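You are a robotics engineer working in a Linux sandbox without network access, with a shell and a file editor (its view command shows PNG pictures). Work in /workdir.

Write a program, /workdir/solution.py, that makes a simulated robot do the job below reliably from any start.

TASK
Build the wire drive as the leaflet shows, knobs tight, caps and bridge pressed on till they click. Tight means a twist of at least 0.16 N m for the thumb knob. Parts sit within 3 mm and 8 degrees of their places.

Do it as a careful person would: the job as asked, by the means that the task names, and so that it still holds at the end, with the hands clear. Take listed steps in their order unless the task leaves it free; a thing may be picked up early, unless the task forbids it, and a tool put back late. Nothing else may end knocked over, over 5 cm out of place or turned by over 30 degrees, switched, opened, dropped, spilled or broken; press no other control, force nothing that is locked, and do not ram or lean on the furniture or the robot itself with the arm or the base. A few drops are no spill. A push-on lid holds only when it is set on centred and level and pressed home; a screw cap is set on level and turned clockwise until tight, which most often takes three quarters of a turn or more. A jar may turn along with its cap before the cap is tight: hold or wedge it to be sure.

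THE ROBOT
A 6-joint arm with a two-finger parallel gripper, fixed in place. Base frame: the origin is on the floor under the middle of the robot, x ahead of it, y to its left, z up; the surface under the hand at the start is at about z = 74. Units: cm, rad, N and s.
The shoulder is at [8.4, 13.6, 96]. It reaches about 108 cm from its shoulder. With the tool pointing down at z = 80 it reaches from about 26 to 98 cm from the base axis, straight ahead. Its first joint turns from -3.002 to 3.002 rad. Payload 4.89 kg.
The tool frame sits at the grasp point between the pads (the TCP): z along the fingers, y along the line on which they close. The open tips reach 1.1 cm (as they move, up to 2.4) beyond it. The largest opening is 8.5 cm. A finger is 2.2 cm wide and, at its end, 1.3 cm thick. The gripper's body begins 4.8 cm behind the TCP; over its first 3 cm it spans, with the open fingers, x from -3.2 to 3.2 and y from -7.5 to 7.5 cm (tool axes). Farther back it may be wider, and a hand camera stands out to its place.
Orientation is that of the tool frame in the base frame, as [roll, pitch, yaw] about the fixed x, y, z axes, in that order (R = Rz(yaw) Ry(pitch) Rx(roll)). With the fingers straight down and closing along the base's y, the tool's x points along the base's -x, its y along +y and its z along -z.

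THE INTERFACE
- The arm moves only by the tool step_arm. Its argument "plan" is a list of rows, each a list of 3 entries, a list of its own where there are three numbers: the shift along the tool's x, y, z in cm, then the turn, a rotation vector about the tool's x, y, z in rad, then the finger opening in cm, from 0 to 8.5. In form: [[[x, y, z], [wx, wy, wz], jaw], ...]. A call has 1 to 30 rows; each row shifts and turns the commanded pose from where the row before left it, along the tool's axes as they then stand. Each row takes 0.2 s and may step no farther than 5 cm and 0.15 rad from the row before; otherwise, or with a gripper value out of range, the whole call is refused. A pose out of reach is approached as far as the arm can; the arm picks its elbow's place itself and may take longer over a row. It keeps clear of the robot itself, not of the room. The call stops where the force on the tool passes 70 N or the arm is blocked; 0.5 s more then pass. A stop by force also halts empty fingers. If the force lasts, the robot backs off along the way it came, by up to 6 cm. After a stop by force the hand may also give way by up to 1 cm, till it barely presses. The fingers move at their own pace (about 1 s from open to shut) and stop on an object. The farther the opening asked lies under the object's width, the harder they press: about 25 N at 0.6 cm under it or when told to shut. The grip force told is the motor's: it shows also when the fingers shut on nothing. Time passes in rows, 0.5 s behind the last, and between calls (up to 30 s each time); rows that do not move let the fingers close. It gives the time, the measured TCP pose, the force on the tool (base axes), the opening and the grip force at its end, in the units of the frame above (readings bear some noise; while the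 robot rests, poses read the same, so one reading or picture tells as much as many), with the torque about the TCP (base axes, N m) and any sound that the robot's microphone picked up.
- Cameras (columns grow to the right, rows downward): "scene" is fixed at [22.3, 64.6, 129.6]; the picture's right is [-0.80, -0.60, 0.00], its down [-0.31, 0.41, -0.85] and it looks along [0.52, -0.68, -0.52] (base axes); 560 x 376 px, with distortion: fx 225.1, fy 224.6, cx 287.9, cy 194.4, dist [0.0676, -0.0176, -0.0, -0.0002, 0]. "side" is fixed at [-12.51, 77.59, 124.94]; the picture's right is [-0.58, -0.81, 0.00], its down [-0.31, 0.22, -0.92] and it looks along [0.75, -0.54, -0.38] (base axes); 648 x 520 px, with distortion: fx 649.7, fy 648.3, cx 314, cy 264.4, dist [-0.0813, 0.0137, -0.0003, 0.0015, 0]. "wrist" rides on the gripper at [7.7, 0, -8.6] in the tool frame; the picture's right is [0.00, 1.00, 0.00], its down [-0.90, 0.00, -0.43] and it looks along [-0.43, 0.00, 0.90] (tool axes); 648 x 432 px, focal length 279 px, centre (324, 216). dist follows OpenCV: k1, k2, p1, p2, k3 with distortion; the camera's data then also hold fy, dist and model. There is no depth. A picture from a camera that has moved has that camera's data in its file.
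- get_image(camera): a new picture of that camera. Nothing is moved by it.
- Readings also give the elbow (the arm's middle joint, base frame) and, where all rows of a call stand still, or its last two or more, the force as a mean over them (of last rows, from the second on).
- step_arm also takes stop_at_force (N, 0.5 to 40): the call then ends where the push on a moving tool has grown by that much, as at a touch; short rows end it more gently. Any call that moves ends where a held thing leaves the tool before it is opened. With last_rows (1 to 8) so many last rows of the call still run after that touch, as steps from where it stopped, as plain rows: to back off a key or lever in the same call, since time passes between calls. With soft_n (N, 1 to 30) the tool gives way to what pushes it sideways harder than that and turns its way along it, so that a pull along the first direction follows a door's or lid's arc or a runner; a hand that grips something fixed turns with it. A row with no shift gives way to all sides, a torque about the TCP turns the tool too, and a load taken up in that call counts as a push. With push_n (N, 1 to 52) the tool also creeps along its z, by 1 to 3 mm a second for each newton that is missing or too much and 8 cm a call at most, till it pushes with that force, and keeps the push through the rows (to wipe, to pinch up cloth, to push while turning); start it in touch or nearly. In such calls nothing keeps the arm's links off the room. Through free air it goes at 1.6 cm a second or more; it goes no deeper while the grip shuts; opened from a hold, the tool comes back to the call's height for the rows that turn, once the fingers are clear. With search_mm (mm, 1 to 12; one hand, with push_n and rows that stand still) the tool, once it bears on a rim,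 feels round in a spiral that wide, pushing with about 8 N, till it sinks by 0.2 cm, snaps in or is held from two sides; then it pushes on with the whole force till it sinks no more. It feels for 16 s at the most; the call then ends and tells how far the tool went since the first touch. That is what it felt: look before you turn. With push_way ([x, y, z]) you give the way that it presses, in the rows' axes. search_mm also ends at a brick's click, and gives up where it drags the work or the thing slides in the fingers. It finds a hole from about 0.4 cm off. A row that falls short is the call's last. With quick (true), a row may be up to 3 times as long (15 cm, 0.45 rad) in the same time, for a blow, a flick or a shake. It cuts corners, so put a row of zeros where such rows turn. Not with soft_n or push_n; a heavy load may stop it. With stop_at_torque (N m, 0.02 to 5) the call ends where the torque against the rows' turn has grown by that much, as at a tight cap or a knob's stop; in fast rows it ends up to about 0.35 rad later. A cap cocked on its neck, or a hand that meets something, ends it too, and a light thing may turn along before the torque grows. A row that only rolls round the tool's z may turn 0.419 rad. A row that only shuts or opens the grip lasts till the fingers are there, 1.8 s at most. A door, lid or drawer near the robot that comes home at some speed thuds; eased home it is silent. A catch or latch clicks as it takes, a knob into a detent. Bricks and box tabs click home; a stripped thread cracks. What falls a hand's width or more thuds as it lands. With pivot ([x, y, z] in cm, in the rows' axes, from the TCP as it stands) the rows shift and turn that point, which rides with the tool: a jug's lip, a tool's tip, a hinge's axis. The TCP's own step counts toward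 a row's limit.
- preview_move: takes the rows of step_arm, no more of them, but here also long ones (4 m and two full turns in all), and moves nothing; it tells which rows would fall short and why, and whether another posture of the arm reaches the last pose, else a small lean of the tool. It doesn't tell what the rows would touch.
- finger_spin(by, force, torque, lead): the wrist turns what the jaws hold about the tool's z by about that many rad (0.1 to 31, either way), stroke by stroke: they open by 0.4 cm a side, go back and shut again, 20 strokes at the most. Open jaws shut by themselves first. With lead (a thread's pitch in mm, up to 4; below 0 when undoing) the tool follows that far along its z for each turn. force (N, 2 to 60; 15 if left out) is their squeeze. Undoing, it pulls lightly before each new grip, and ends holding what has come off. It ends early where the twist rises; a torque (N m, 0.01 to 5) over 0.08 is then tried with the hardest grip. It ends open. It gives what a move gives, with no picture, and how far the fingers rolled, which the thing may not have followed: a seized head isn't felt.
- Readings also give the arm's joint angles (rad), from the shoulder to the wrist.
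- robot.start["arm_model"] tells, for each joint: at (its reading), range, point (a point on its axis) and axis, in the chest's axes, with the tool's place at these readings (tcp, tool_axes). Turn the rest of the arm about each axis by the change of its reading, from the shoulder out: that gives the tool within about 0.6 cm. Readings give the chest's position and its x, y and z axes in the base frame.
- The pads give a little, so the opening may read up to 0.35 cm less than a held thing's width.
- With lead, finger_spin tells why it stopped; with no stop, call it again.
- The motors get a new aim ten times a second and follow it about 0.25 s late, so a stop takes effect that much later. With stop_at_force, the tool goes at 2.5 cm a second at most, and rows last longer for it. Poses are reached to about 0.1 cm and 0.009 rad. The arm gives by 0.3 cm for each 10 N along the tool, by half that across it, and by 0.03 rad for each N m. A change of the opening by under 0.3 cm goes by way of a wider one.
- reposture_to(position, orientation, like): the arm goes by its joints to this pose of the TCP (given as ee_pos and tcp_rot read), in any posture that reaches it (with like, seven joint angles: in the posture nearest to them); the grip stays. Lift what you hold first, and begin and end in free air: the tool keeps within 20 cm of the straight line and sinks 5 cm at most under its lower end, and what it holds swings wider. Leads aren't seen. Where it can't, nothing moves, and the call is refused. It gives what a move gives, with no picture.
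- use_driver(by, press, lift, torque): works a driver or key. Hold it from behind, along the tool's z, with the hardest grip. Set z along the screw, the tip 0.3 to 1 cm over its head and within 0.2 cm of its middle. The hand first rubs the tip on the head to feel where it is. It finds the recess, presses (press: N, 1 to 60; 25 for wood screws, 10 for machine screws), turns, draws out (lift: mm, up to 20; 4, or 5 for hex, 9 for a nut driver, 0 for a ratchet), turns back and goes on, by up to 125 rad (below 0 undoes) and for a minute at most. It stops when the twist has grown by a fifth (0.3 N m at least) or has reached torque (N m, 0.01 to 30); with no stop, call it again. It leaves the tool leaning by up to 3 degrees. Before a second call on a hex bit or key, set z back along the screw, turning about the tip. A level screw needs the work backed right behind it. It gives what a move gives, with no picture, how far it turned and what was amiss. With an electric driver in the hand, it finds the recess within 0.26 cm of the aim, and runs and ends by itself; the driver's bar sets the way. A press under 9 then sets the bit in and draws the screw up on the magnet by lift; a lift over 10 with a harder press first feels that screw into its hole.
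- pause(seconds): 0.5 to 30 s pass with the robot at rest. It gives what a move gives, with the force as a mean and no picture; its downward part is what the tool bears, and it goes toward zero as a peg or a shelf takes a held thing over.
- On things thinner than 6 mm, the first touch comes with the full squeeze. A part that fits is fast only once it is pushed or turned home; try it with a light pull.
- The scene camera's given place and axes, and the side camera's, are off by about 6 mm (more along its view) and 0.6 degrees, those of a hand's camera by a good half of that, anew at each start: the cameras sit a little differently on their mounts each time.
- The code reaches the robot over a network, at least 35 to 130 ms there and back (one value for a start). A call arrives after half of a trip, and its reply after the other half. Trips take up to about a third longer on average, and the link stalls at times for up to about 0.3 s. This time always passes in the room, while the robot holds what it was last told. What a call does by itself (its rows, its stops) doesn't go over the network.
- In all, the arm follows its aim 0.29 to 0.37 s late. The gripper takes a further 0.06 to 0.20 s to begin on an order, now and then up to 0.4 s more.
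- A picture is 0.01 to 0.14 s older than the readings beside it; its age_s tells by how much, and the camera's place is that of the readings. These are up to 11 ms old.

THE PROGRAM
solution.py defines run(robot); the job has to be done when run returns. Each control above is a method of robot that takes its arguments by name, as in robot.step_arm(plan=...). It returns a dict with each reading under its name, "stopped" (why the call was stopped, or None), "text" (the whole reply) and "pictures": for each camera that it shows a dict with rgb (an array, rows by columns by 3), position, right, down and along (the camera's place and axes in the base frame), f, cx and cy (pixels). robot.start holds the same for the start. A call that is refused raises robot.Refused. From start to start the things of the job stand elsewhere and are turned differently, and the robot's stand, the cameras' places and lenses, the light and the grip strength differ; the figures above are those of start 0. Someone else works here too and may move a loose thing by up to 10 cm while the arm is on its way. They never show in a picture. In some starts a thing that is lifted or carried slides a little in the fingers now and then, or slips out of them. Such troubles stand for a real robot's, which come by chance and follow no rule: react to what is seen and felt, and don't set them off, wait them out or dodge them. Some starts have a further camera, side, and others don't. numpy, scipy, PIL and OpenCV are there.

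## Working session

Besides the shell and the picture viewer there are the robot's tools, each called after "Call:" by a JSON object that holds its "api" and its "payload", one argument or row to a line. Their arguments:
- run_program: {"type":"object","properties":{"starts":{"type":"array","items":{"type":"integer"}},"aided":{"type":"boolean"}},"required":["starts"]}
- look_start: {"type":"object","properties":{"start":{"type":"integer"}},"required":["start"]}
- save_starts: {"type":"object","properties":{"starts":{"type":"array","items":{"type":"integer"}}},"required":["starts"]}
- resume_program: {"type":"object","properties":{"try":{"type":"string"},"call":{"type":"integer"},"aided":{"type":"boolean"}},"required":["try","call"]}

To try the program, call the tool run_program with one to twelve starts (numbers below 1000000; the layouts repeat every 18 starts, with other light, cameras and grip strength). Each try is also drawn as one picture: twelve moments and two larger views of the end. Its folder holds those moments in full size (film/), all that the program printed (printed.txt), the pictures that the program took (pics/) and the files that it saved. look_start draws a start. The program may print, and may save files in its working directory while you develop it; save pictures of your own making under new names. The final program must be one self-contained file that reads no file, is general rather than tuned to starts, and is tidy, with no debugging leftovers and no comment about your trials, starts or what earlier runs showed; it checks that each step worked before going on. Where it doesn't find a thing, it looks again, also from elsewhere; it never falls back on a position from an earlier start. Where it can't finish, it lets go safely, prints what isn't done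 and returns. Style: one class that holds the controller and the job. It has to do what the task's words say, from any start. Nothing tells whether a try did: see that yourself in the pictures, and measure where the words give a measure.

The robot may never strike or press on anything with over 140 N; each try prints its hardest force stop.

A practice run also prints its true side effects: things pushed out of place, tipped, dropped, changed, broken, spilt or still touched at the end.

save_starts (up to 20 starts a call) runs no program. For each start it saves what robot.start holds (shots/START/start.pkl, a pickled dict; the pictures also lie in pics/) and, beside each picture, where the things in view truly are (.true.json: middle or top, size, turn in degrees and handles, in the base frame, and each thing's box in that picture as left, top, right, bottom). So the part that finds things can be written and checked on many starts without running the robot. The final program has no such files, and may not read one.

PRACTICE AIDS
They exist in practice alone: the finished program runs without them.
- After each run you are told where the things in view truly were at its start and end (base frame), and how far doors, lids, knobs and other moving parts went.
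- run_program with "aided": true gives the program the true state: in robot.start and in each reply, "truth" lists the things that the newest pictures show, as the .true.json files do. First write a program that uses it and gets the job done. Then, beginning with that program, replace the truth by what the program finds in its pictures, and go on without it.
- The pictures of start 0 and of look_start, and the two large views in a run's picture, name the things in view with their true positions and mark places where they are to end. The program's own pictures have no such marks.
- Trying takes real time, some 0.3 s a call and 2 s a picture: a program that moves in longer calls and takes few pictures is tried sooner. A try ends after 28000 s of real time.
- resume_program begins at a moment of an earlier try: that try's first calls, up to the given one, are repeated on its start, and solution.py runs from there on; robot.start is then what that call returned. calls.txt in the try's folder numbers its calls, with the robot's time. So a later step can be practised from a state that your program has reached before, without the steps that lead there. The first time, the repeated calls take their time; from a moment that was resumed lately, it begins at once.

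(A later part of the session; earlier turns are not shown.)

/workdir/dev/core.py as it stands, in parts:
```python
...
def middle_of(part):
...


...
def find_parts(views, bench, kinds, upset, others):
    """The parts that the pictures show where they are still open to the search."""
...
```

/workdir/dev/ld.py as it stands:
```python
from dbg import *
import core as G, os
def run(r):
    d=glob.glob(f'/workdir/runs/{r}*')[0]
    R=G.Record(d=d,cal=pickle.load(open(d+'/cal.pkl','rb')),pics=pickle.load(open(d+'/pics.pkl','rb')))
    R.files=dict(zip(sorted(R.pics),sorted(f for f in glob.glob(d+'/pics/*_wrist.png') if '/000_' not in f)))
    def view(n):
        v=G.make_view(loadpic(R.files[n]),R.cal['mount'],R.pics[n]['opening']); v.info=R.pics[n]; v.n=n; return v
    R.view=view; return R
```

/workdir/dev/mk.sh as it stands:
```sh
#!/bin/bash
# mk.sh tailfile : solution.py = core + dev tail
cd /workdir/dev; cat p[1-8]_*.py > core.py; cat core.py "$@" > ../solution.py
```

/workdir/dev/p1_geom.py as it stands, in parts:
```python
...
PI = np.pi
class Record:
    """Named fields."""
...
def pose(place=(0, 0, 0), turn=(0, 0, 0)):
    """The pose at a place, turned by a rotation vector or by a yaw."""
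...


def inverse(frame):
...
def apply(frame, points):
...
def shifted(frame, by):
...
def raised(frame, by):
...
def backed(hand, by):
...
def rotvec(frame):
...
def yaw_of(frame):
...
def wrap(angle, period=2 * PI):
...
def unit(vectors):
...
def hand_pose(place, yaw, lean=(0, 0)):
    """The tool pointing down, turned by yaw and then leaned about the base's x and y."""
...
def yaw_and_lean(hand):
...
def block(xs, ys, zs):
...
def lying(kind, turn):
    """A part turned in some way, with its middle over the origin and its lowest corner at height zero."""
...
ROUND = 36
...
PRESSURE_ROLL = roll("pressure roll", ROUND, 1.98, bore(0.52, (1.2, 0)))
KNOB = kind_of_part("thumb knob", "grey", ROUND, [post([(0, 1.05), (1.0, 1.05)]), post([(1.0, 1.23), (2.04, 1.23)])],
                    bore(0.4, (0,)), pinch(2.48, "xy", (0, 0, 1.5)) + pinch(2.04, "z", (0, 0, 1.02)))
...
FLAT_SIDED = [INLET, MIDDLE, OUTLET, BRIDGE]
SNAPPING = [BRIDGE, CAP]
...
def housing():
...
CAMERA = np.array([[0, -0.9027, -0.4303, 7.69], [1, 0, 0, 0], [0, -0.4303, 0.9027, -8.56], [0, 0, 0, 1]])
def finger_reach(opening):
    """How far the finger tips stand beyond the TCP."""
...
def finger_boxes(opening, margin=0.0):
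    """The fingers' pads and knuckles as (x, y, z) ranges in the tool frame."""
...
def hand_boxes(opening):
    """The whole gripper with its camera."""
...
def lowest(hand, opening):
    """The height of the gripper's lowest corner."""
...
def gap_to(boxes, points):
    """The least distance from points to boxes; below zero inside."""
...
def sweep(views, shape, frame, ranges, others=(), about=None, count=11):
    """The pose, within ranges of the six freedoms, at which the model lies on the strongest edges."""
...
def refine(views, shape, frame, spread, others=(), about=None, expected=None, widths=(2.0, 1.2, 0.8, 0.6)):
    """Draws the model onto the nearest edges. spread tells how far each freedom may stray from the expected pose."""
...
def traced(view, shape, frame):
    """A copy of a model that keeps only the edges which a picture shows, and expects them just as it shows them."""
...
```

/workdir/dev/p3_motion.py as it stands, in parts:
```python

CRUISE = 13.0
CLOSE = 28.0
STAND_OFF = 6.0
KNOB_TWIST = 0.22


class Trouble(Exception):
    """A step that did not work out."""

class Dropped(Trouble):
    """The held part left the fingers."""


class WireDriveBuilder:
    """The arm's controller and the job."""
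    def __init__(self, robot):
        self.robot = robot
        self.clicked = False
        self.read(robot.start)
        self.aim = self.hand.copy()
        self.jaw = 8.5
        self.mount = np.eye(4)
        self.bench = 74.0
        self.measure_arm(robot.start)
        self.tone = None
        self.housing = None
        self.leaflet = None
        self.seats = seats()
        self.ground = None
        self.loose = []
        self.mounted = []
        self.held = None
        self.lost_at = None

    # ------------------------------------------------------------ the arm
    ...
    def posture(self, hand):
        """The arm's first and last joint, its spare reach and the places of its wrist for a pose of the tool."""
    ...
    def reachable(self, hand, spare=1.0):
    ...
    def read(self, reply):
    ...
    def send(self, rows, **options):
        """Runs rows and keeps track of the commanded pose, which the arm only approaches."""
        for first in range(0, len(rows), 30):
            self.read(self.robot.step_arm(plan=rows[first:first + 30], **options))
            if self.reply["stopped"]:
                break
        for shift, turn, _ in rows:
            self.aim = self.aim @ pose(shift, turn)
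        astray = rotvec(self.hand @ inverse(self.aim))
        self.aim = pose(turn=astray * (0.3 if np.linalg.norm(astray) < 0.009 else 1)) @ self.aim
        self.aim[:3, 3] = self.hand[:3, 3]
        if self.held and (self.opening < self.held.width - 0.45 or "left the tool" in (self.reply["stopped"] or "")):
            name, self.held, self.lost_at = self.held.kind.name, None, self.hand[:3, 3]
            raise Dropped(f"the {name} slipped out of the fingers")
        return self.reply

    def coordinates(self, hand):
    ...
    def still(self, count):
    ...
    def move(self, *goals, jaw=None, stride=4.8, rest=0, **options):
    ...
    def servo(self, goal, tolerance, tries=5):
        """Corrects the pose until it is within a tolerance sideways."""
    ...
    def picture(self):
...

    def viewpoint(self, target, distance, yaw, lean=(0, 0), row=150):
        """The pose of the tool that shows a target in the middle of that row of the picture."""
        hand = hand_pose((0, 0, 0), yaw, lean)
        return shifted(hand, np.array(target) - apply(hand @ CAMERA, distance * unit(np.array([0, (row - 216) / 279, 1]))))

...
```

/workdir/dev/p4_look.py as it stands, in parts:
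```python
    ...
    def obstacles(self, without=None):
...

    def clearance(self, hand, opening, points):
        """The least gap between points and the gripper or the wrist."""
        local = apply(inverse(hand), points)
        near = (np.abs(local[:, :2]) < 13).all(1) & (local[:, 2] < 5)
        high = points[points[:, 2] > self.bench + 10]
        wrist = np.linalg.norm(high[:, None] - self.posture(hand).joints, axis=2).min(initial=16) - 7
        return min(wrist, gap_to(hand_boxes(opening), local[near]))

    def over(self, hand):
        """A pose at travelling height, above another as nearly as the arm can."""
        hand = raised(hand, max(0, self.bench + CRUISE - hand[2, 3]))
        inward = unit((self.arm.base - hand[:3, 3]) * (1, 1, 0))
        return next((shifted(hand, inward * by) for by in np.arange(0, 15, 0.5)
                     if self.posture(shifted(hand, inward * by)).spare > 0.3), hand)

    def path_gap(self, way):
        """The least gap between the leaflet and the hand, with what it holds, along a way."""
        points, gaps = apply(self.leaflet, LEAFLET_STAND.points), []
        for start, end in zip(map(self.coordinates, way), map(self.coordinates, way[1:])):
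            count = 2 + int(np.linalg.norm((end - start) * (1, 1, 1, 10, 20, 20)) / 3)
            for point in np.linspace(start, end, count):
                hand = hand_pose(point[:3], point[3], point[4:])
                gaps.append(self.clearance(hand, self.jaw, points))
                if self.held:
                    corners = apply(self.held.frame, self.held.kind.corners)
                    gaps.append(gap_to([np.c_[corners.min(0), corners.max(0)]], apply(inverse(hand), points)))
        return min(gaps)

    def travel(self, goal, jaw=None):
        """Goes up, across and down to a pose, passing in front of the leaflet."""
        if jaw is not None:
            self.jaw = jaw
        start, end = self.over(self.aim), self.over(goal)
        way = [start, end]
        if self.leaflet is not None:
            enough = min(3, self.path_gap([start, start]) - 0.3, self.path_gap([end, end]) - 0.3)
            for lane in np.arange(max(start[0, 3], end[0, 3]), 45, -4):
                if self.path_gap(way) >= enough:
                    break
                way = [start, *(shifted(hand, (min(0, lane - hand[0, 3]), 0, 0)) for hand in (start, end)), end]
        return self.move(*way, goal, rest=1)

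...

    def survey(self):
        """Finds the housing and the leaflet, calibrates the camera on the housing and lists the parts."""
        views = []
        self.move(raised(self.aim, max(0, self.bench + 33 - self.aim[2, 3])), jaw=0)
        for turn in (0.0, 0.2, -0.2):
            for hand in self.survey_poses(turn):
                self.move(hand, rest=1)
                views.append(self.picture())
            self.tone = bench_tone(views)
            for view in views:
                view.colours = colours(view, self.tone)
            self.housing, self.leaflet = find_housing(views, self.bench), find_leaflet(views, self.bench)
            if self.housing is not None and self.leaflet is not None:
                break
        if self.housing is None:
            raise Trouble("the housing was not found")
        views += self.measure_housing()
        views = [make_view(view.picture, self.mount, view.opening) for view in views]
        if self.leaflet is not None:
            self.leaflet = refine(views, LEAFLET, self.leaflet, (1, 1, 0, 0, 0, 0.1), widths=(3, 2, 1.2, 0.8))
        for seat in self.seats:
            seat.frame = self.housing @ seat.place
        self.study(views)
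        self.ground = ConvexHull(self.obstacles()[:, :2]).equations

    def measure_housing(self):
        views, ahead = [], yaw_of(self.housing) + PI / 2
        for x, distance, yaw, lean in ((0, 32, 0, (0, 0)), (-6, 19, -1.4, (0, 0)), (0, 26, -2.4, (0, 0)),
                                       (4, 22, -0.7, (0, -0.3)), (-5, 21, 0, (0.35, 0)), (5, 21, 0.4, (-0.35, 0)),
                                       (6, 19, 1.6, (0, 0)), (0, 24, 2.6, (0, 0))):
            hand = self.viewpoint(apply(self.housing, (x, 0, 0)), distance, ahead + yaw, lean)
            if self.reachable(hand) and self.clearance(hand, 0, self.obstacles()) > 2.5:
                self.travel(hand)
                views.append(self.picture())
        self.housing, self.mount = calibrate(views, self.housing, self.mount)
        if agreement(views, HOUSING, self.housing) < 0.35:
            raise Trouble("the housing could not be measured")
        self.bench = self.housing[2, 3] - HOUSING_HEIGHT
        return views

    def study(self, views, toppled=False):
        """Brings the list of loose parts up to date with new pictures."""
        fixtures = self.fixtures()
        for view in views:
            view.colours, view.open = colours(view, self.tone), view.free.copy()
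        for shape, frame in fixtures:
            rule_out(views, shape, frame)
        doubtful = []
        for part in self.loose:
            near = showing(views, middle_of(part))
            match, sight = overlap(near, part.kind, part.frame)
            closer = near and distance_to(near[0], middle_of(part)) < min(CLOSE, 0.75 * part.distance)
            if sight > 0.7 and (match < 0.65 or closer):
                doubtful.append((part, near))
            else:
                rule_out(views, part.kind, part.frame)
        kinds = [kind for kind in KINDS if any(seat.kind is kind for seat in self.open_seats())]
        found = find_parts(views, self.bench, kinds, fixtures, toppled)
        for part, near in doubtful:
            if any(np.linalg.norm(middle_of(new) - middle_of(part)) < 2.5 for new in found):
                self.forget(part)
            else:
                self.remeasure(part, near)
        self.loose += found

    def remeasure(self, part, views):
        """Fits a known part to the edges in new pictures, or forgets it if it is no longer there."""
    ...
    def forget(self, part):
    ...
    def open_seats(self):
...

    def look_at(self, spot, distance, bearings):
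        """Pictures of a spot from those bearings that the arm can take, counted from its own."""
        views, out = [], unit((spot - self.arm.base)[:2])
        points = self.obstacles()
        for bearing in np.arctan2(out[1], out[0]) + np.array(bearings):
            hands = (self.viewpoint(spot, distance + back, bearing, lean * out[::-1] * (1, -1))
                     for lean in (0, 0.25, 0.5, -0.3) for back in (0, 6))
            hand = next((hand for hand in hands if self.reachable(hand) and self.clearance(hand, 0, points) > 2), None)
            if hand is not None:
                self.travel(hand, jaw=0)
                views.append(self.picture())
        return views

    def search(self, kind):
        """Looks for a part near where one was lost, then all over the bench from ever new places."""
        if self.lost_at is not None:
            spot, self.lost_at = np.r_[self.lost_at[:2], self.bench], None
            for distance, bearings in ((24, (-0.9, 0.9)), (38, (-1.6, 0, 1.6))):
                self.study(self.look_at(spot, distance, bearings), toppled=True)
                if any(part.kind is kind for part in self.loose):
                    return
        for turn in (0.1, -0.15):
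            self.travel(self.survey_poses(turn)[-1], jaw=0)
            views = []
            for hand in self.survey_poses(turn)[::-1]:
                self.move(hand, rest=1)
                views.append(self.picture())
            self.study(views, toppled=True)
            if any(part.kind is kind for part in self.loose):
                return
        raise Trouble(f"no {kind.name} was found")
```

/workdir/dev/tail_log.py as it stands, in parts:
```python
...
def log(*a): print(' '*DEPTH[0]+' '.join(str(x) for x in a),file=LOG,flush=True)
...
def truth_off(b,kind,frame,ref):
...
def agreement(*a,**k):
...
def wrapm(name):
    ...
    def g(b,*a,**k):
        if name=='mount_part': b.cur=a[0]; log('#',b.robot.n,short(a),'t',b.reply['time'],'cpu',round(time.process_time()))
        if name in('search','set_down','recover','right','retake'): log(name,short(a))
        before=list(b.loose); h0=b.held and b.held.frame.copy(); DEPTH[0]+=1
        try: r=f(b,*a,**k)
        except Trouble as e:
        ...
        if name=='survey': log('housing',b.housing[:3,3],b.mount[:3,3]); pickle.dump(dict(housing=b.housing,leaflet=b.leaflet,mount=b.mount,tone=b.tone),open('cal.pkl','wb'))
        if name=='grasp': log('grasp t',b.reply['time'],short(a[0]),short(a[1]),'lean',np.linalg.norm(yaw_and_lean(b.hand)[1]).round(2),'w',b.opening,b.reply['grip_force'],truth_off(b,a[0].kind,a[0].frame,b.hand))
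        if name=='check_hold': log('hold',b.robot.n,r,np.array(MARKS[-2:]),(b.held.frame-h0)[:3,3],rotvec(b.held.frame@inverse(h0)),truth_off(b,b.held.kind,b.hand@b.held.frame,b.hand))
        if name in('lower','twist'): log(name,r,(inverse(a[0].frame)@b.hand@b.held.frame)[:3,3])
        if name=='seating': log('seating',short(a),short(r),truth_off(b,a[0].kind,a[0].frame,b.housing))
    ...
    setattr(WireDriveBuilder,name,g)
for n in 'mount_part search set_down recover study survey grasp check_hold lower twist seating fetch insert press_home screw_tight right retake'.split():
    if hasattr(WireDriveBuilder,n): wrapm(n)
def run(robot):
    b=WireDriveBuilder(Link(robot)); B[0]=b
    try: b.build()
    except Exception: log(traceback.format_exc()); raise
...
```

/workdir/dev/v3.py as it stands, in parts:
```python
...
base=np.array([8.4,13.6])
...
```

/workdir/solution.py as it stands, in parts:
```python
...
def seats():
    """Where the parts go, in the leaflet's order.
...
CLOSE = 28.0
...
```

```bash
cd /workdir/dev; cp -r /workdir/dev /workdir/dev_bak_013 2>/dev/null; python - <<'E'
s=open('p3_motion.py').read()
s=s.replace('''CRUISE = 13.0
''','''CRUISE = 9.0
''').replace('''KNOB_TWIST = 0.22
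''','''KNOB_TWIST = 0.22
ALL_ROUND = (-2.1, 0, 2.1)
''')
s=s.replace('''class Dropped(Trouble):
    """The held part left the fingers."""


''','')
s=s.replace('''        self.held = None
        self.lost_at = None
''','''        self.upset = []
        self.held = None
        self.lost_at = None
        self.searches = 0
''')
s=s.replace('''            name, self.held, self.lost_at = self.held.kind.name, None, self.hand[:3, 3]
            raise Dropped(f"the {name} slipped out of the fingers")
        return self.reply
''','''            self.lose(self.held.kind, self.hand[:3, 3], "slipped out of the fingers")
        return self.reply

    def lose(self, kind, place, what):
        """Notes that a part now lies somewhere near a place, any way up."""
        self.held, self.lost_at = None, place
        self.upset.append(kind)
        raise Trouble(f"the {kind.name} {what}")
''')
old=s[s.index('    def viewpoint('):]
new='''    def viewpoint(self, target, distance, yaw, lean=(0, 0), aside=0.0):
        """The pose of the tool that shows a target above the fingers, or aside of that and so at a slant."""
        hand = hand_pose((0, 0, 0), yaw, lean)
        return shifted(hand, np.array(target) - apply(hand @ CAMERA, distance * unit(np.array([aside, -0.24, 1]))))

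    def survey_poses(self, turn):
        """Poses in three arcs round the shoulder from which the camera sees all that is within reach."""
        poses = []
        for radius, lean, bearings in ((46, -0.25, (-0.4, 0.25, 0.9)), (60, 0.0, (0.95, 0.5, 0.05, -0.4)),
                                       (76, 0.2, (-0.45, -0.1, 0.25, 0.6, 0.9))):
            for bearing in np.add(bearings, turn):
                out = np.array([np.cos(bearing), np.sin(bearing)])
                place = np.r_[self.arm.base[:2] + radius * out, self.bench + 33]
                poses.append(hand_pose(place, bearing, lean * out[::-1] * (1, -1)))
        return poses
'''
s=s.replace(old,new)
open('p3_motion.py','w').write(s)

s=open('p4_look.py').read()
old=s[s.index('    def clearance('):s.index('    def path_gap(')]
new='''    def clearance(self, hand, opening, points):
        """The least gap between points and the gripper, or between points or the bench and the wrist."""
        local, joints = apply(inverse(hand), points), self.posture(hand).joints
        near = (np.abs(local[:, :2]) < 13).all(1) & (local[:, 2] < 5)
        high = points[points[:, 2] > joints[:, 2].min() - 10]
        wrist = np.linalg.norm(high[:, None] - joints, axis=2).min(initial=joints[:, 2].min() - self.bench) - 7
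        return min(wrist, gap_to(hand_boxes(opening), local[near]))

    def over(self, hand):
        """A pose at travelling height, above another as nearly as the arm can."""
        low = lowest(hand, self.jaw)
        if self.held:
            low = min(low, apply(hand @ self.held.frame, self.held.kind.corners)[:, 2].min())
        hand = raised(hand, max(0, self.bench + CRUISE - low))
        inward = unit((self.arm.base - hand[:3, 3]) * (1, 1, 0))
        return next((shifted(hand, inward * by) for by in np.arange(0, 15, 0.5)
                     if self.posture(shifted(hand, inward * by)).spare > 0.3), hand)

'''
s=s.replace(old,new)
s=s.replace("return self.move(*way, goal, rest=1)","return self.move(*way, goal, stride=2.4 if self.held else 4.8, rest=1)")
s=s.replace('''            for hand in self.survey_poses(turn):
                self.move(hand, rest=1)
                views.append(self.picture())
            self.tone''','''            views += self.look_from(self.survey_poses(turn))
            self.tone''')
s=s.replace('''    def survey(self):''','''    def look_from(self, hands):
        views = []
        for hand in hands:
            self.travel(hand, jaw=0)
            views.append(self.picture())
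        return views

    def survey(self):''')
old=s[s.index('    def measure_housing('):s.index('        self.housing, self.mount = calibrate')]
new='''    def measure_housing(self):
        hands = [self.viewpoint(apply(self.housing, (x, 0, 0)), distance, yaw_of(self.housing) + PI / 2 + yaw, lean)
                 for x, distance, yaw, lean in ((0, 32, 0, (0, 0)), (-6, 19, -1.4, (0, 0)), (0, 26, -2.4, (0, 0)),
                                                (4, 22, -0.7, (0, -0.3)), (-5, 21, 0, (0.35, 0)),
                                                (5, 21, 0.4, (-0.35, 0)), (6, 19, 1.6, (0, 0)), (0, 24, 2.6, (0, 0)))]
        views = self.look_from(hand for hand in hands
                               if self.reachable(hand) and self.clearance(hand, 0, self.obstacles()) > 2.5)
'''
s=s.replace(old,new)
s=s.replace("def study(self, views, toppled=False):","def study(self, views):")
s=s.replace("if sight > 0.7 and (match < 0.65 or closer):","if sight > 0.7 and (match < 0.65 or closer) and not part.examined:")
s=s.replace("found = find_parts(views, self.bench, kinds, fixtures, toppled)","found = find_parts(views, self.bench, kinds, self.upset, fixtures)")
old=s[s.index('    def look_at('):]
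new='''    def look_at(self, spot, distance, bearings):
        """Pictures of a spot at a slant, from those bearings that the arm can take, counted from its own."""
        out, points, hands = unit((spot - self.arm.base)[:2]), self.obstacles(), []
        for bearing in np.arctan2(out[1], out[0]) + np.array(bearings):
            tries = (self.viewpoint(spot, distance + back, bearing, lean * out[::-1] * (1, -1), aside)
                     for lean, aside, back in product((0, 0.25, 0.5, -0.3), (0.55, -0.55), (0, 5)))
            hands += islice((hand for hand in tries if self.reachable(hand) and self.clearance(hand, 0, points) > 2), 1)
        return self.look_from(hands)

    def examine(self, part):
        """Looks at a part from three sides, to tell whether it is one and which way up it lies."""
        spot = middle_of(part)
        views = self.look_at(spot, 21, ALL_ROUND)
        self.forget(part)
        self.study(views)
        for other in self.loose:
            other.examined |= np.linalg.norm(middle_of(other) - spot) < 3

    def missing(self, kind):
        return sum(part.kind is kind for part in self.loose) < sum(seat.kind is kind for seat in self.open_seats())

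    def search_views(self, kind):
        """Pictures from round the place where a part was lost, and then of the whole bench from ever new places."""
        if self.lost_at is not None:
            spot, self.lost_at = np.r_[self.lost_at[:2], self.bench], None
            yield self.look_at(spot, 30, ALL_ROUND)
            yield self.look_at(spot, 42, (-1, 1))
        self.upset.append(kind)
        self.searches += 1
        yield self.look_from(self.survey_poses(wrap(0.17 * self.searches, 0.45)))
        yield self.look_at(self.housing[:3, 3], 30, (-2.4, -0.8, 0.8, 2.4))

    def search(self, kind):
        for views in self.search_views(kind):
            known = list(self.loose)
            self.study(views)
            for part in sorted(self.loose, key=lambda part: -part.mark):
                if part.kind is kind and part in self.loose and part not in known:
                    self.examine(part)
                    if not self.missing(kind):
                        break
            if not self.missing(kind):
                return
        raise Trouble(f"the {kind.name} was not found")
'''
s=s.replace(old,new)
open('p4_look.py','w').write(s)
E
cat > p5_pick.py <<'E'

    # ------------------------------------------------------------ picking up

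    def room_for(self, hand, width, points):
        """The widest opening with which the hand can come to a pose, and a mark for how much room it has."""
        if not (self.reachable(hand) and self.reachable(backed(hand, STAND_OFF), 0.5)):
            return None
        for margin in (1.4, 1.0, 0.7):
            gap = self.clearance(hand, width + margin, points)
            if gap > 0.3:
                gap = min(gap, self.clearance(backed(hand, STAND_OFF / 2), width + margin, points))
                return Record(opening=width + margin, mark=margin + min(gap, 1.0)) if gap > 0.3 else None
        return None

    def plan_mounting_grip(self, part, seat):
        """The best way to take an upright part so that it can go straight to its seat, or None."""
        if part.frame[2, 2] < 0.99:
            return None
        points, plans = self.obstacles(part), []
        for grip in seat.grips:
            if not self.reachable(seat.frame @ grip):
                continue
            for turn in np.arange(part.kind.symmetry) * 2 * PI / part.kind.symmetry:
                frame = part.frame @ pose(turn=turn)
                plan = self.room_for(frame @ grip, seat.width, points)
                if plan:
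                    rolls = [self.posture(hand).roll for hand in (self.aim, frame @ grip, seat.frame @ grip)]
                    plan.mark -= 0.1 * abs(rolls[1] - rolls[0]) + 0.05 * abs(rolls[2] - rolls[1])
                    plan.mark -= max(0, np.abs(rolls[1:]).max() - 2.3)
                    plan.turn, plan.grip, plan.width = pose(turn=turn), grip, seat.width
                    plan.flat, plan.rest = part.kind in FLAT_SIDED, None
                    plans.append(plan)
        return max(plans, key=lambda plan: plan.mark, default=None)

    def other_grips(self, part):
        """All poses of the hand, upright or leaning, in which it can close on a part as it lies."""
        own = apply(part.frame, part.kind.points)
        for pinch in part.kind.pinches:
            across, square = part.frame[:3, :3] @ pinch.axis, pose(apply(part.frame, pinch.point))
            if abs(across[2]) > 0.6:
                continue
            sideways = unit(np.cross(across, (0, 0, -1)))
            square[:3, :3] = np.c_[sideways, across, np.cross(sideways, across)]
            wide = own[np.abs((own - square[:3, 3]) @ across) > pinch.width / 2 + 0.08]
            reach, fingers = finger_reach(pinch.width), finger_boxes(pinch.width + 0.3)
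            for lean, offset in product(np.linspace(-0.96, 0.96, 13), (0, 0.5, -0.5, 0.85, -0.85)):
                for depth in (0.8, 0.6, 0.45, 0.3, 0.15):
                    hand = square @ pose(turn=(0, lean, 0)) @ pose((offset, 0, depth - reach))
                    if lowest(hand, pinch.width + 0.7) > self.bench + 0.25 \
                            and gap_to(fingers, apply(inverse(hand), wide)) > 0.08:
                        lever = abs(np.cross(middle_of(part) - square[:3, 3], across)[2])
                        mark = depth - 0.6 * abs(offset) - abs(lean) - abs(across[2]) - 0.05 * lever
                        yield Record(hand=hand, pinch=pinch, mark=mark)
                        break

    @staticmethod
    def best_rest(part, grip):
        """The most upright way in which a grip can put a part down, and a mark for it.

        The part may be let go a little above the bench and a little short of the turn that it needs.
        """
        kind, found = part.kind, []
        for rest in kind.rests:
            up = part.frame[:3, :3] @ rest[2, :3]
            axis, angle = unit(np.cross(up, (0, 0, 1))), np.arccos(min(1, up[2]))
            for short in np.arange(0, angle / 3 + 0.01, 0.1) if angle < 2.2 else ():
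                frame = lying(kind, pose(turn=axis * (angle - short)) @ part.frame)
                hand = frame @ inverse(part.frame) @ grip.hand
                fall = max(0, 0.15 - lowest(hand, grip.pinch.width + 1))
                if hand[2, 2] < -0.5 and fall < 1.2:
                    found.append((4 * rest[2, 2] - 3 * short - 2 * fall + hand[2, 2] * -1, frame))
                    break
        return max(found, key=lambda choice: choice[0], default=(-np.inf, None))

    def plan_shifting_grip(self, part):
        """The best way to take a part that is too far, too hemmed in or toppled, to set it down better."""
        grips = [grip for grip in self.other_grips(part) if self.reachable(grip.hand)]
        for grip in grips:
            gain, grip.rest = self.best_rest(part, grip)
            grip.mark += gain - 0.1 * abs(self.posture(grip.hand).roll)
        points, plans = self.obstacles(part), []
        for grip in sorted(grips, key=lambda grip: -grip.mark):
            if grip.rest is None or any(plan.mark > grip.mark + 2.3 for plan in plans) or len(plans) == 40:
                break
            plan = self.room_for(grip.hand, grip.pinch.width, points)
            if plan and lowest(grip.hand, plan.opening) > self.bench + 0.15:
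                plan.turn, plan.grip, plan.rest = np.eye(4), inverse(part.frame) @ grip.hand, grip.rest
                plan.width, plan.flat, plan.mark = grip.pinch.width, grip.pinch.flat, plan.mark + grip.mark
                plans.append(plan)
        return max(plans, key=lambda plan: plan.mark, default=None)

    def choose(self, seat):
        """A loose part for a seat and a plan for taking it. One that lies on the housing comes first."""
        parts = sorted((part for part in self.loose if part.kind is seat.kind), key=lambda part: -part.mark)
        parts = [part for part in parts if middle_of(part)[2] > self.housing[2, 3]] \
            or parts[:sum(other.kind is seat.kind for other in self.open_seats())]
        parts.sort(key=lambda part: np.linalg.norm(middle_of(part) - self.aim[:3, 3]))
        for planner in (lambda part: self.plan_mounting_grip(part, seat), self.plan_shifting_grip):
            for part in parts:
                plan = planner(part)
                if plan:
                    return part, plan
        self.lost_at = middle_of(parts[0])
        self.forget(parts[0])
        raise Trouble(f"the {seat.kind.name} lies where the fingers cannot take it")

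    def fetch(self, seat):
        """Looks closely at a part for a seat and takes it, first shifting or righting it if need be."""
        kind = seat.kind
        for _ in range(12):
            if self.missing(kind):
                self.search(kind)
            part, plan = self.choose(seat)
            if kind in self.upset and not part.examined:
                self.lost_at = middle_of(part)
                self.examine(part)
            elif self.approach(part, plan):
                self.grasp(part, plan)
                if plan.rest is None:
                    return
                self.set_down(seat, plan.rest)
        raise Trouble(f"no good hold was found on the {kind.name}")

    def approach(self, part, plan):
        """Goes over a part and measures it from close by; True if the plan still suits it."""
        before = part.frame
        self.travel(backed(before @ plan.turn @ plan.grip, STAND_OFF), jaw=plan.opening)
        view, self.lost_at = self.picture(), middle_of(part)
        self.remeasure(part, [view])
        self.study([view])
        if part not in self.loose or np.linalg.norm(middle_of(part) - apply(before, part.kind.middle)) > 1:
            return False
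        return self.clearance(part.frame @ plan.turn @ plan.grip, plan.opening, self.obstacles(part)) > 0.2

    def grasp(self, part, plan):
        hand = part.frame @ plan.turn @ plan.grip
        self.move(backed(hand, STAND_OFF - 1), jaw=plan.opening)
        self.move(hand, stride=0.5, stop_at_force=6)
        self.forget(part)
        if (inverse(hand) @ self.hand)[2, 3] < -0.35:
            self.lose(part.kind, middle_of(part), "was not where the fingers came down")
        self.servo(hand, 0.12, 2)
        self.move(jaw=plan.width - 1.0, rest=1)
        if abs(self.opening - plan.width) > 0.3 or self.reply["grip_force"] < 10:
            self.move(jaw=plan.opening, rest=1)
            self.lose(part.kind, middle_of(part), "was not between the fingers")
        off = inverse(self.hand) @ hand
        within = pose((off[0, 3], 0, off[2, 3]), rotvec(off) * (0, 1, 0) if plan.flat else rotvec(off))
        self.held = Record(kind=part.kind, frame=within @ inverse(plan.grip), width=self.opening, flat=plan.flat)
        view = self.picture()
        self.held.shape = traced(view, part.kind, view.hand @ self.held.frame)
        self.move(raised(self.aim, 1.5), stride=1)

    def release(self, margin=0.6):
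        """Opens a little and draws back along the fingers."""
        width, self.held = self.opening, None
        self.move(jaw=width + margin, rest=1)
        self.move(backed(self.aim, 3), stride=1)

    def free_place(self, seat, rest):
        """A pose on the bench for the held part that is clear of everything and from which it can be taken well."""
        kind, points, here = self.held.kind, self.obstacles(), self.hand[:3, 3]
        spots = block(np.arange(36, 100, 2.0), np.arange(-50, 80, 2.0), (self.bench,))
        spots = spots[(spots[:, :2] @ self.ground[:, :2].T + self.ground[:, 2]).max(1) < -2]
        reach = np.linalg.norm((spots - self.arm.base)[:, :2], axis=1)
        spots = spots[(reach > 48) & (reach < 88 - kind.radius)]
        room = KDTree(points[:, :2]).query(spots[:, :2])[0]
        cost = np.linalg.norm(spots - here, axis=1) - 12 * np.minimum(room, max(kind.radius + 2, 7))
        now = yaw_of(self.hand @ self.held.frame @ inverse(rest))
        for spot, turn in product(spots[np.argsort(cost)][:150], (0, 0.8, -0.8, 1.6, -1.6, 2.4, -2.4, PI)):
            part = Record(kind=kind, frame=pose(spot, now + turn) @ rest, mark=2, distance=np.inf, examined=False)
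            hand = part.frame @ inverse(self.held.frame)
            if self.reachable(hand, 3) and self.reachable(backed(hand, STAND_OFF), 3) \
                    and self.reachable(self.over(hand)) and self.clearance(hand, self.opening + 1, points) > 1:
                plan = self.plan_mounting_grip(part, seat)
                if rest[2, 2] < 0.99 or plan and plan.mark > 1.5:
                    return part
        raise Trouble(f"there is no free place for the {kind.name}")

    def set_down(self, seat, rest):
        """Puts the held part on the bench, to be taken anew."""
        part = self.free_place(seat, rest)
        hand = part.frame @ inverse(self.held.frame)
        least = max(-0.8, self.bench + 0.15 - lowest(hand, self.opening + 1))
        self.travel(raised(hand, max(least, 0) + 1.5))
        self.move(raised(hand, least), stride=0.2, stop_at_force=3)
        self.loose.append(part)
        self.release(1.0)
E
cat > p6_mount.py <<'E'

    # ------------------------------------------------------------ mounting

    def check_hold(self):
        """Measures how far the part has slid down in the fingers; False if it no longer sits as it was taken."""
        held, view = self.held, self.picture()
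        about, supposed = backed(view.hand, 0.6 - finger_reach(self.opening)), view.hand @ held.frame
        yaw = 0 if held.flat or held.kind.symmetry == ROUND else 0.02
        tilt = 0.06 if held.kind.radius > 3 else 0
        slid = sweep([view], held.shape, raised(supposed, -0.4), (0, 0, 0.6, 0, tilt, 0), about=about, count=17)
        fits = [refine([view], held.shape, supposed, (0.005, 0.01, 0.01, 0, 0, yaw), about=about),
                refine([view], held.shape, slid, (0.005, 0.01, 0.3, 0, tilt / 6, yaw), about=about)]
        marks = [agreement([view], held.shape, fit) for fit in fits]
        held.frame = inverse(view.hand) @ fits[int(marks[1] > marks[0] + 0.17)]
        return max(marks) > 0.45

    def height(self, seat):
        """How high the held part stands over its seat."""
        return (inverse(seat.frame) @ self.hand @ self.held.frame)[2, 3]

    def is_down(self, seat):
        return self.clicked or self.height(seat) < seat.depth + 0.17

    def descend(self, seat, force):
        stop = seat.depth if seat.kind is PRESSURE_ROLL else seat.depth - 0.4
        self.move(raised(self.aim, stop - self.height(seat)), stride=0.13, stop_at_force=force)

    def give_way(self):
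        """Shifts the hand so that the held part no longer binds sideways."""
        force = np.array(self.send(self.still(2))["ft_force"])
        self.move(shifted(self.aim, np.clip(force, -8, 8) * (0.02, 0.02, 0)))

    def twist(self, seat, angle):
        """Turns the held part slowly about its own z while pressing it down lightly."""
        count = round(abs(angle) * seat.kind.radius / 0.035)
        axis = self.held.frame[:3, 2]
        self.read(self.robot.step_arm(plan=[[[0, 0, 0], (axis * angle / count).tolist(), self.jaw]] * count,
                                      push_n=4, pivot=self.held.frame[:3, 3].tolist()))
        self.aim = self.hand.copy()

    def lower(self, seat):
        """Lowers the held part onto its seat, feeling for the way where it meets a rim; True once it is down."""
        self.servo(raised(seat.frame @ inverse(self.held.frame), seat.entry + 0.25), 0.05)
        self.descend(seat, 8)
        if not self.is_down(seat) and self.height(seat) > seat.entry - 0.25:
            self.send(self.still(3), push_n=8, search_mm=3)
        keyed = seat.kind.symmetry < ROUND and seat.kind not in SNAPPING
        for way in (0, 0.25, -0.5, 0) if keyed else (0,):
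            if not self.is_down(seat) and self.height(seat) < seat.entry + 0.2:
                self.give_way()
                if way:
                    self.twist(seat, way / seat.kind.radius * (1 if seat.place[0, 3] > 0 else -1))
                else:
                    self.descend(seat, 10)
        return self.is_down(seat) or seat.kind in SNAPPING and self.height(seat) < seat.entry - 0.25

    def insert(self, seat):
        self.clicked = False
        self.travel(raised(seat.frame @ inverse(self.held.frame), seat.entry + 1.5))
        for _ in range(2):
            if not self.check_hold():
                break
            if self.lower(seat):
                return
            self.move(raised(self.aim, seat.entry + 1 - self.height(seat)), stride=0.6, rest=1)
        raise Trouble(f"the {seat.kind.name} did not go onto its seat")

    def press_home(self, seat):
        for force in (10, 14, 18):
            if self.clicked:
                return
            self.send(self.still(5), push_n=force)
        if not self.clicked:
            raise Trouble(f"the {seat.kind.name} did not click")

    def screw_tight(self, seat):
        place, self.held = apply(seat.frame, (0, 0, inverse(self.held.frame)[2, 3] + 0.4)), None
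        for _ in range(5):
            stop = self.read(self.robot.finger_spin(by=20, force=15, torque=KNOB_TWIST, lead=1))["stopped"] or ""
            self.aim, self.jaw = self.hand.copy(), seat.width + 1.2
            if "twist" in stop:
                return
            if self.opening < seat.width - 0.6:
                self.lose(KNOB, place, "left its stud")
            self.servo(hand_pose(place, yaw_and_lean(self.hand)[0]), 0.08)
        raise Trouble("the thumb knob did not come tight")

    def seating(self, seat, views):
        """Where a part is seen near its seat, how surely, and how surely it is seen in its very place."""
        kind, others = seat.kind, [(other.kind, other.frame) for other in self.mounted]
        lean = 0.12 if kind.radius > 4.5 else 0
        frame = sweep(views, kind, raised(seat.frame, 0.4), (0, 0, 0.7, 0, lean, lean), others, seat.frame, 13)
        frame = refine(views, kind, frame, (0.03, 0.03, 0.3, 0.02, max(lean, 0.02), lean), others, seat.frame)
        home = refine(views, kind, seat.frame, (0.03, 0.03, 0.03, 0.003, 0.003, 0.005), others, seat.frame)
        return Record(kind=kind, frame=frame, mark=agreement(views, kind, frame, others), distance=0, examined=True,
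                      off=np.linalg.norm(apply(frame, kind.middle) - apply(seat.frame, kind.middle)),
                      home=agreement(views, kind, home, others))

    def inspect(self, seat):
        """Looks at a part on its seat from two sides, and leaves it to be taken again if it is amiss."""
        views = [self.picture()] + self.look_at(apply(seat.frame, seat.kind.middle), 19, (-1.1, 1.1))
        seen = self.seating(seat, views)
        if seen.off > 0.28 and seen.mark > max(0.5, seen.home + 0.1):
            self.loose.append(seen)
            raise Trouble(f"the {seat.kind.name} is not down on its seat")
        if seen.home < 0.4:
            self.lose(seat.kind, seat.frame[:3, 3], "is not on its seat")

    def mount_part(self, seat):
        self.fetch(seat)
        self.insert(seat)
        if seat.kind is KNOB:
            self.screw_tight(seat)
            self.move(backed(self.aim, 3), stride=1)
        else:
            if seat.kind in SNAPPING:
                self.press_home(seat)
            self.release()
        self.move(backed(self.aim, 2.5), rest=1)
        self.inspect(seat)
        self.mounted.append(seat)

    def recover(self, seat):
        """Comes clear of the work and puts down what the hand still holds."""
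        if self.held:
            self.move(raised(self.aim, 4), stride=1)
            level = self.hand @ self.held.frame
            self.set_down(seat, self.held.kind.rests[0] if level[2, 2] > 0.95 else lying(self.held.kind, level))
        else:
            self.move(backed(self.aim, 4), stride=1)

    def attempt(self, step, *arguments):
        """Runs a step and tells whether it worked."""
        try:
            step(*arguments)
        except (Trouble, self.robot.Refused) as trouble:
            print(trouble)
            return False
        return True

    def build(self):
        if any(self.attempt(self.survey) for _ in range(2)):
            for seat in self.seats:
                for _ in range(6):
                    if self.attempt(self.mount_part, seat):
                        break
                    self.attempt(self.recover, seat)
                else:
                    break
        self.attempt(self.move, raised(self.over(self.aim), 6))
        left = [seat.kind.name for seat in self.open_seats()]
        print("Not mounted: " + ", ".join(left) if left else "The wire drive is built.")
E
sed -i 's/^base=.*/base=np.array([6.,0])/; /^cover((/d' v3.py; echo 'cover(((46, -0.25, (-0.4, 0.25, 0.9)), (60, 0.0, (0.95, 0.5, 0.05, -0.4)),(76, 0.2, (-0.45, -0.1, 0.25, 0.6, 0.9))))' >> v3.py; bash mk.sh tail_log.py; python v3.py
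```

```text
       -1.1  -1.0  -0.8  -0.7  -0.5  -0.3  -0.2  -0.0   0.1   0.2   0.4   0.6   0.7   0.9   1.0   1.2   1.3
   22 0/  0 0/  0 0/  0 0/  0 0/  0 0/  0 0/  0 0/  0 0/  0 0/  0 0/  0 0/  0 0/  0 0/  0 0/  0 0/  0 0/  0
   26 0/  0 0/  0 1/ 47 1/ 45 1/ 45 1/ 45 2/ 45 2/ 46 2/ 45 1/ 45 2/ 45 2/ 46 2/ 45 1/ 45 1/ 45 1/ 45 1/ 47
   30 1/ 50 1/ 47 1/ 46 1/ 44 1/ 44 2/ 44 2/ 44 2/ 45 2/ 44 3/ 44 2/ 44 2/ 45 2/ 44 2/ 44 1/ 44 1/ 44 1/ 46
   35 1/ 50 1/ 47 1/ 45 1/ 44 2/ 43 2/ 43 2/ 43 2/ 44 3/ 43 3/ 43 3/ 43 2/ 44 2/ 43 2/ 43 2/ 43 1/ 44 1/ 45
   45 1/ 52 1/ 48 1/ 46 2/ 44 2/ 43 2/ 42 2/ 43 3/ 44 3/ 43 3/ 42 3/ 43 3/ 44 2/ 43 2/ 42 2/ 43 2/ 44 1/ 46
   55 1/ 55 2/ 50 2/ 46 3/ 43 3/ 41 3/ 41 4/ 42 5/ 41 6/ 41 4/ 42 6/ 41 5/ 41 4/ 42 3/ 41 4/ 41 3/ 42 2/ 45
   65 1/ 60 2/ 53 2/ 48 1/ 45 3/ 43 3/ 43 3/ 44 5/ 43 4/ 43 4/ 44 4/ 43 5/ 43 3/ 44 3/ 43 3/ 43 2/ 44 2/ 47
   75 1/ 66 2/ 58 2/ 47 2/ 42 4/ 40 5/ 40 4/ 40 5/ 40 6/ 41 7/ 40 6/ 41 6/ 40 4/ 40 5/ 40 3/ 40 2/ 43 1/ 51
   85 0/  0 1/ 63 2/ 50 2/ 45 3/ 43 3/ 44 5/ 44 5/ 43 4/ 44 5/ 43 4/ 44 5/ 43 5/ 44 3/ 43 3/ 44 2/ 47 2/ 52
   95 0/  0 1/ 70 2/ 55 1/ 51 3/ 48 3/ 49 3/ 49 5/ 48 4/ 49 3/ 48 4/ 49 5/ 48 3/ 49 3/ 48 3/ 49 1/ 52 2/ 58
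  103 0/  0 1/ 76 2/ 60 1/ 56 2/ 63 3/ 54 3/ 54 4/ 53 5/ 55 2/ 60 3/ 55 4/ 59 3/ 54 1/ 57 3/ 54 1/ 57 1/ 63
```

```bash
cd /workdir/dev; python - <<'E'
s=open('p5_pick.py').read()
old=s[s.index('    def fetch('):s.index('    def grasp(')]
new='''    def fetch(self, seat):
        """Looks closely at a part for a seat and takes it, first shifting or righting it if need be."""
        kind, seen_from = seat.kind, np.eye(4)
        for _ in range(16):
            if self.missing(kind):
                self.search(kind)
            part, plan = self.choose(seat)
            stand = backed(part.frame @ plan.turn @ plan.grip, STAND_OFF)
            off, seen_from = inverse(stand) @ seen_from, np.eye(4)
            if kind in self.upset and not part.examined:
                self.lost_at = middle_of(part)
                self.examine(part)
            elif np.linalg.norm(off[:3, 3]) > 1.2 or np.linalg.norm(rotvec(off)) > 0.3 or part.distance > CLOSE + 5:
                self.travel(stand, jaw=plan.opening)
                self.look_over(part)
                seen_from = self.hand
            else:
                self.grasp(part, plan)
                if plan.rest is None:
                    return
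                self.set_down(seat, plan.rest)
        raise Trouble(f"no good hold was found on the {kind.name}")

    def look_over(self, part):
        """Measures a part from close by and notes what has changed round it."""
        view, self.lost_at = self.picture(), middle_of(part)
        if part.examined or part.distance < CLOSE:
            self.remeasure(part, [view])
        self.study([view])

'''
s=s.replace(old,new)
s=s.replace('''            grip.mark += gain - 0.1 * abs(self.posture(grip.hand).roll)
''','''            grip.mark += gain - 0.05 * abs(self.posture(grip.hand).roll)
            grip.mark -= 0.15 * np.linalg.norm(rotvec(inverse(self.aim) @ grip.hand))
''')
s=s.replace("4 * rest[2, 2] - 3 * short - 2 * fall + hand[2, 2] * -1","4 * rest[2, 2] - 3 * short - 2 * fall - hand[2, 2]")
s=s.replace('''        self.held = Record(kind=part.kind, frame=within @ inverse(plan.grip), width=self.opening, flat=plan.flat)
''','''        self.held = Record(kind=part.kind, frame=within @ inverse(plan.grip), width=self.opening, flat=plan.flat,
                           origin=part)
''')
s=s.replace('''        raise Trouble(f"there is no free place for the {kind.name}")
''','''        return self.held.origin
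''')
s=s.replace('''        """A pose on the bench for the held part that is clear of everything and from which it can be taken well."""''','''        """The held part at a clear place from which it can be taken well, or else where it came from."""''')
open('p5_pick.py','w').write(s)
s=open('p6_mount.py').read()
old=s[s.index('    def screw_tight('):s.index('    def seating(')]
new='''    def screw_tight(self, seat):
        """Turns the knob till it is tight, and tells by how many radians the fingers rolled."""
        place, self.held, rolled = apply(seat.frame, (0, 0, inverse(self.held.frame)[2, 3] + 0.4)), None, 0
        for _ in range(5):
            self.read(self.robot.finger_spin(by=20, force=15, torque=KNOB_TWIST, lead=1))
            self.aim, self.jaw = self.hand.copy(), seat.width + 1.2
            rolled += self.reply["fingers rolled"]
            if "twist" in (self.reply["stopped"] or ""):
                return rolled
            if self.opening < seat.width - 0.6:
                self.lose(KNOB, place, "left its stud")
            self.servo(hand_pose(place, yaw_and_lean(self.hand)[0]), 0.08)
        raise Trouble("the thumb knob did not come tight")

'''
s=s.replace(old,new)
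old=s[s.index('    def mount_part('):s.index('    def recover(')]
new='''    def mount_part(self, seat):
        """One step of the leaflet. A click or a long run of the thread proves it; else the camera has to."""
        self.fetch(seat)
        self.insert(seat)
        if seat.kind is KNOB:
            proven = self.screw_tight(seat) > 28
            self.move(backed(self.aim, 3), stride=1)
        else:
            if seat.kind in SNAPPING:
                self.press_home(seat)
            proven = seat.kind in SNAPPING
            self.release()
        self.move(backed(self.aim, 2.5), rest=1)
        if not proven:
            self.inspect(seat)
        self.mounted.append(seat)

'''
s=s.replace(old,new)
s=s.replace('''        return self.clicked or self.height(seat) < seat.depth + 0.17''','''        return self.clicked and seat.kind in SNAPPING or self.height(seat) < seat.depth + 0.17''')
open('p6_mount.py','w').write(s)

s=open('tail_log.py').read()
s=s.replace("if name in('search','set_down','recover','right','retake'): log(name,short(a))","if name in('search','recover','examine'): log(name,b.robot.n,short(a))\n        if name=='set_down': log(name,'up',a[1][2,:3])")
s=s.replace("press_home screw_tight right retake'","press_home screw_tight examine inspect give_way'")
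s=s.replace("        if name in('lower','twist')","        if name=='examine': log('examined',[(short(p),p.frame[2,:3],truth_off(b,p.kind,p.frame,np.eye(4))) for p in b.loose if p not in before and p.examined])\n        if name in('lower','twist','give_way'): log(name,r,(inverse(b.cur.frame)@b.hand@b.held.frame)[:3,3],b.reply['ft_force'])\n        if 0 and name in('lower','twist')")
s=s.replace("'lean',np.linalg.norm(yaw_and_lean(b.hand)[1]).round(2),","'lean',np.linalg.norm(yaw_and_lean(b.hand)[1]).round(2),'' if a[1].rest is None else ('pinch',inverse(a[1].grip)[:3,:3].T[:,1].round(1),apply(a[1].grip,(0,0,finger_reach(a[1].width))).round(1)),")
s=s.replace("    try: b.build()","    try: MAIN(b)")
s+='''def MAIN(b): b.build()
'''
open('tail_log.py','w').write(s)
E
cat > tail_tumble.py <<'E'
def MAIN(b):
    b.survey(); rng=np.random.default_rng(int(abs(b.robot.start['pictures']['wrist']['rgb'].sum()))%100000)
    order=[b.seats[i] for i in ORDER]
    for seat in order:
        b.cur=seat; log('#',b.robot.n,short(seat),'t',b.reply['time'],'cpu',round(time.process_time()))
        try:
            b.fetch(seat)
            p=b.free_place(seat,seat.kind.rests[0]); hand=p.frame@inverse(b.held.frame)
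            for k in range(50):
                a=rng.choice([0,PI])+rng.normal()*0.4 if seat.kind.symmetry<=2 else rng.uniform(0,2*PI)
                ax=p.frame[:3,:3]@np.array([np.cos(a),np.sin(a),0]); c=apply(p.frame,seat.kind.middle)
                h=pose(c,ax*rng.uniform(0.9,1.15))@pose(-c)@hand
                h=raised(h,b.bench+rng.uniform(3,7)-lowest(h,b.opening+2))
                if b.reachable(h,3) and b.reachable(b.over(h),3) and b.clearance(h,5,b.obstacles())>3: break
            b.travel(h); b.release(2.0)
            try: b.lose(seat.kind,c,'test drop')
            except Trouble: pass
            b.picture(); log('DROPPED',[(t['centre'],t['tilt']) for t in b.robot.truth if t['name']==seat.kind.name])
            for k in range(3):
                if b.attempt(b.fetch,seat): break
                b.attempt(b.recover,seat)
            if b.held:
                b.picture(); log('RESULT',truth_off(b,b.held.kind,b.hand@b.held.frame,b.hand))
                b.set_down(seat,seat.kind.rests[0]); b.upset=[]
            else: log('RESULT FAILED')
        except Trouble as e:
            log('RESULT trouble',e); b.attempt(b.recover,seat)
ORDER=[0,1,5,7,9,12,14]
E
bash mk.sh tail_log.py tail_tumble.py; python -c "
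import ast;ast.parse(open('/workdir/solution.py').read())"
```

```text
(no output)
```

Call:
{"api": "run_program", "payload": {
  "starts": [30,31],
  "aided": true
}}

```text
start 30: the program ran to its end; ended at 1473 s after 547 calls; force stops 0; side effects: none; picture: runs/014_start30/film.png
truly, at the start (base frame, cm): inlet guide middle [92.2, 27.9, 75.3], turned 78.0 degrees; middle guide middle [85.3, -29.8, 75.3], turned 107.0 degrees; outlet guide middle [74.8, -11.6, 75.3], turned -117.0 degrees; drive roll middle [68.0, 18.0, 74.6], turned 17.0 degrees; left red arm middle [61.3, 21.7, 75.7], turned -86.0 degrees; pressure roll middle [94.4, 57.1, 74.6], turned 5.0 degrees; tensioner middle [58.6, 53.7, 74.9], turned -136.0 degrees; drive roll middle [64.5, -15.2, 74.6], turned 81.0 degrees; right red arm middle [89.2, 3.2, 75.7], turned 117.0 degrees; pressure roll middle [65.9, -25.9, 74.6], turned 59.0 degrees; tensioner middle [75.7, -27.9, 74.9], turned -40.0 degrees; thumb knob middle [85.5, 26.8, 75.0], turned -179.0 degrees; yellow cap middle [94.1, 43.6, 74.6], turned 108.0 degrees; thumb knob middle [87.6, -17.8, 75.0], turned -180.0 degrees; yellow cap middle [86.3, -8.6, 74.6], turned -12.0 degrees; green bridge middle [84.3, 42.7, 74.8], turned -73.0 degrees
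truly, at the end (base frame, cm): inlet guide middle [76.1, 38.8, 75.3], turned 84.0 degrees; middle guide middle [63.9, 6.0, 75.3], turned 21.0 degrees; outlet guide middle [74.8, -11.6, 75.3], turned -117.0 degrees; drive roll middle [68.0, 18.0, 74.6], turned 17.0 degrees; left red arm middle [60.4, 27.8, 75.7], turned -7.0 degrees; pressure roll middle [94.4, 57.1, 74.6], turned 5.0 degrees; tensioner middle [55.0, 56.9, 74.9], turned -136.0 degrees; drive roll middle [64.5, -15.2, 74.6], turned 81.0 degrees; right red arm middle [89.2, 3.2, 75.7], turned 117.0 degrees; pressure roll middle [65.9, -25.9, 74.6], turned 59.0 degrees; tensioner middle [77.8, -31.6, 74.9], turned 98.0 degrees; thumb knob middle [93.4, 16.1, 75.0], turned -49.0 degrees; yellow cap middle [94.1, 43.6, 74.6], turned 108.0 degrees; thumb knob middle [88.2, -18.0, 75.0], turned -180.0 degrees; yellow cap middle [66.1, -6.1, 74.6], turned -90.0 degrees; green bridge middle [74.0, 50.0, 74.8], turned -158.0 degrees
the inlet guide was not where the fingers came down
the inlet guide was not where the fingers came down
the yellow cap was not between the fingers

start 31: the program ran to its end; ended at 1239 s after 478 calls; force stops 0; side effects: none; picture: runs/014_start31/film.png
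truly, at the start (base frame, cm): inlet guide middle [45.3, 28.0, 75.3], turned 65.0 degrees; middle guide middle [57.0, 5.1, 75.3], turned 51.0 degrees; outlet guide middle [45.4, 1.4, 75.3], turned 118.0 degrees; drive roll middle [72.3, 34.8, 74.6], turned -111.0 degrees; left red arm middle [63.2, 50.3, 75.7], turned -39.0 degrees; pressure roll middle [67.2, 60.3, 74.6], turned -143.0 degrees; tensioner middle [66.8, 73.4, 74.9], turned 98.0 degrees; drive roll middle [66.0, -20.8, 74.6], turned 74.0 degrees; right red arm middle [90.8, 6.1, 75.7], turned 16.0 degrees; pressure roll middle [78.5, -15.4, 74.6], turned -25.0 degrees; tensioner middle [45.6, -15.5, 74.9], turned 160.0 degrees; thumb knob middle [77.6, 60.3, 75.0], turned -11.0 degrees; yellow cap middle [55.0, 40.0, 74.6], turned 97.0 degrees; thumb knob middle [51.0, 11.3, 75.0], turned 89.0 degrees; yellow cap middle [60.9, -2.0, 74.6], turned -131.0 degrees; green bridge middle [48.4, 55.2, 74.8], turned 54.0 degrees
truly, at the end (base frame, cm): inlet guide middle [46.8, 32.0, 75.3], turned 19.0 degrees; middle guide middle [53.9, -6.0, 75.3], turned -65.0 degrees; outlet guide middle [45.4, 1.4, 75.3], turned 118.0 degrees; drive roll middle [72.3, 34.8, 74.6], turned -111.0 degrees; left red arm middle [62.5, 48.1, 75.7], turned 44.0 degrees; pressure roll middle [67.2, 60.3, 74.6], turned -143.0 degrees; tensioner middle [66.8, 73.4, 74.9], turned 98.0 degrees; drive roll middle [66.0, -20.8, 74.6], turned 74.0 degrees; right red arm middle [90.8, 6.1, 75.7], turned 16.0 degrees; pressure roll middle [78.5, -15.4, 74.6], turned -25.0 degrees; tensioner middle [52.3, -18.4, 74.9], turned 168.0 degrees; thumb knob middle [77.6, 60.3, 75.0], turned -11.0 degrees; yellow cap middle [43.8,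 37.8, 74.9], turned 150.0 degrees; thumb knob middle [76.0, 13.9, 75.0], turned 75.0 degrees; yellow cap middle [62.1, -2.0, 74.6], turned -131.0 degrees; green bridge middle [51.9, 54.0, 74.8], turned -59.0 degrees
the thumb knob was not between the fingers
```

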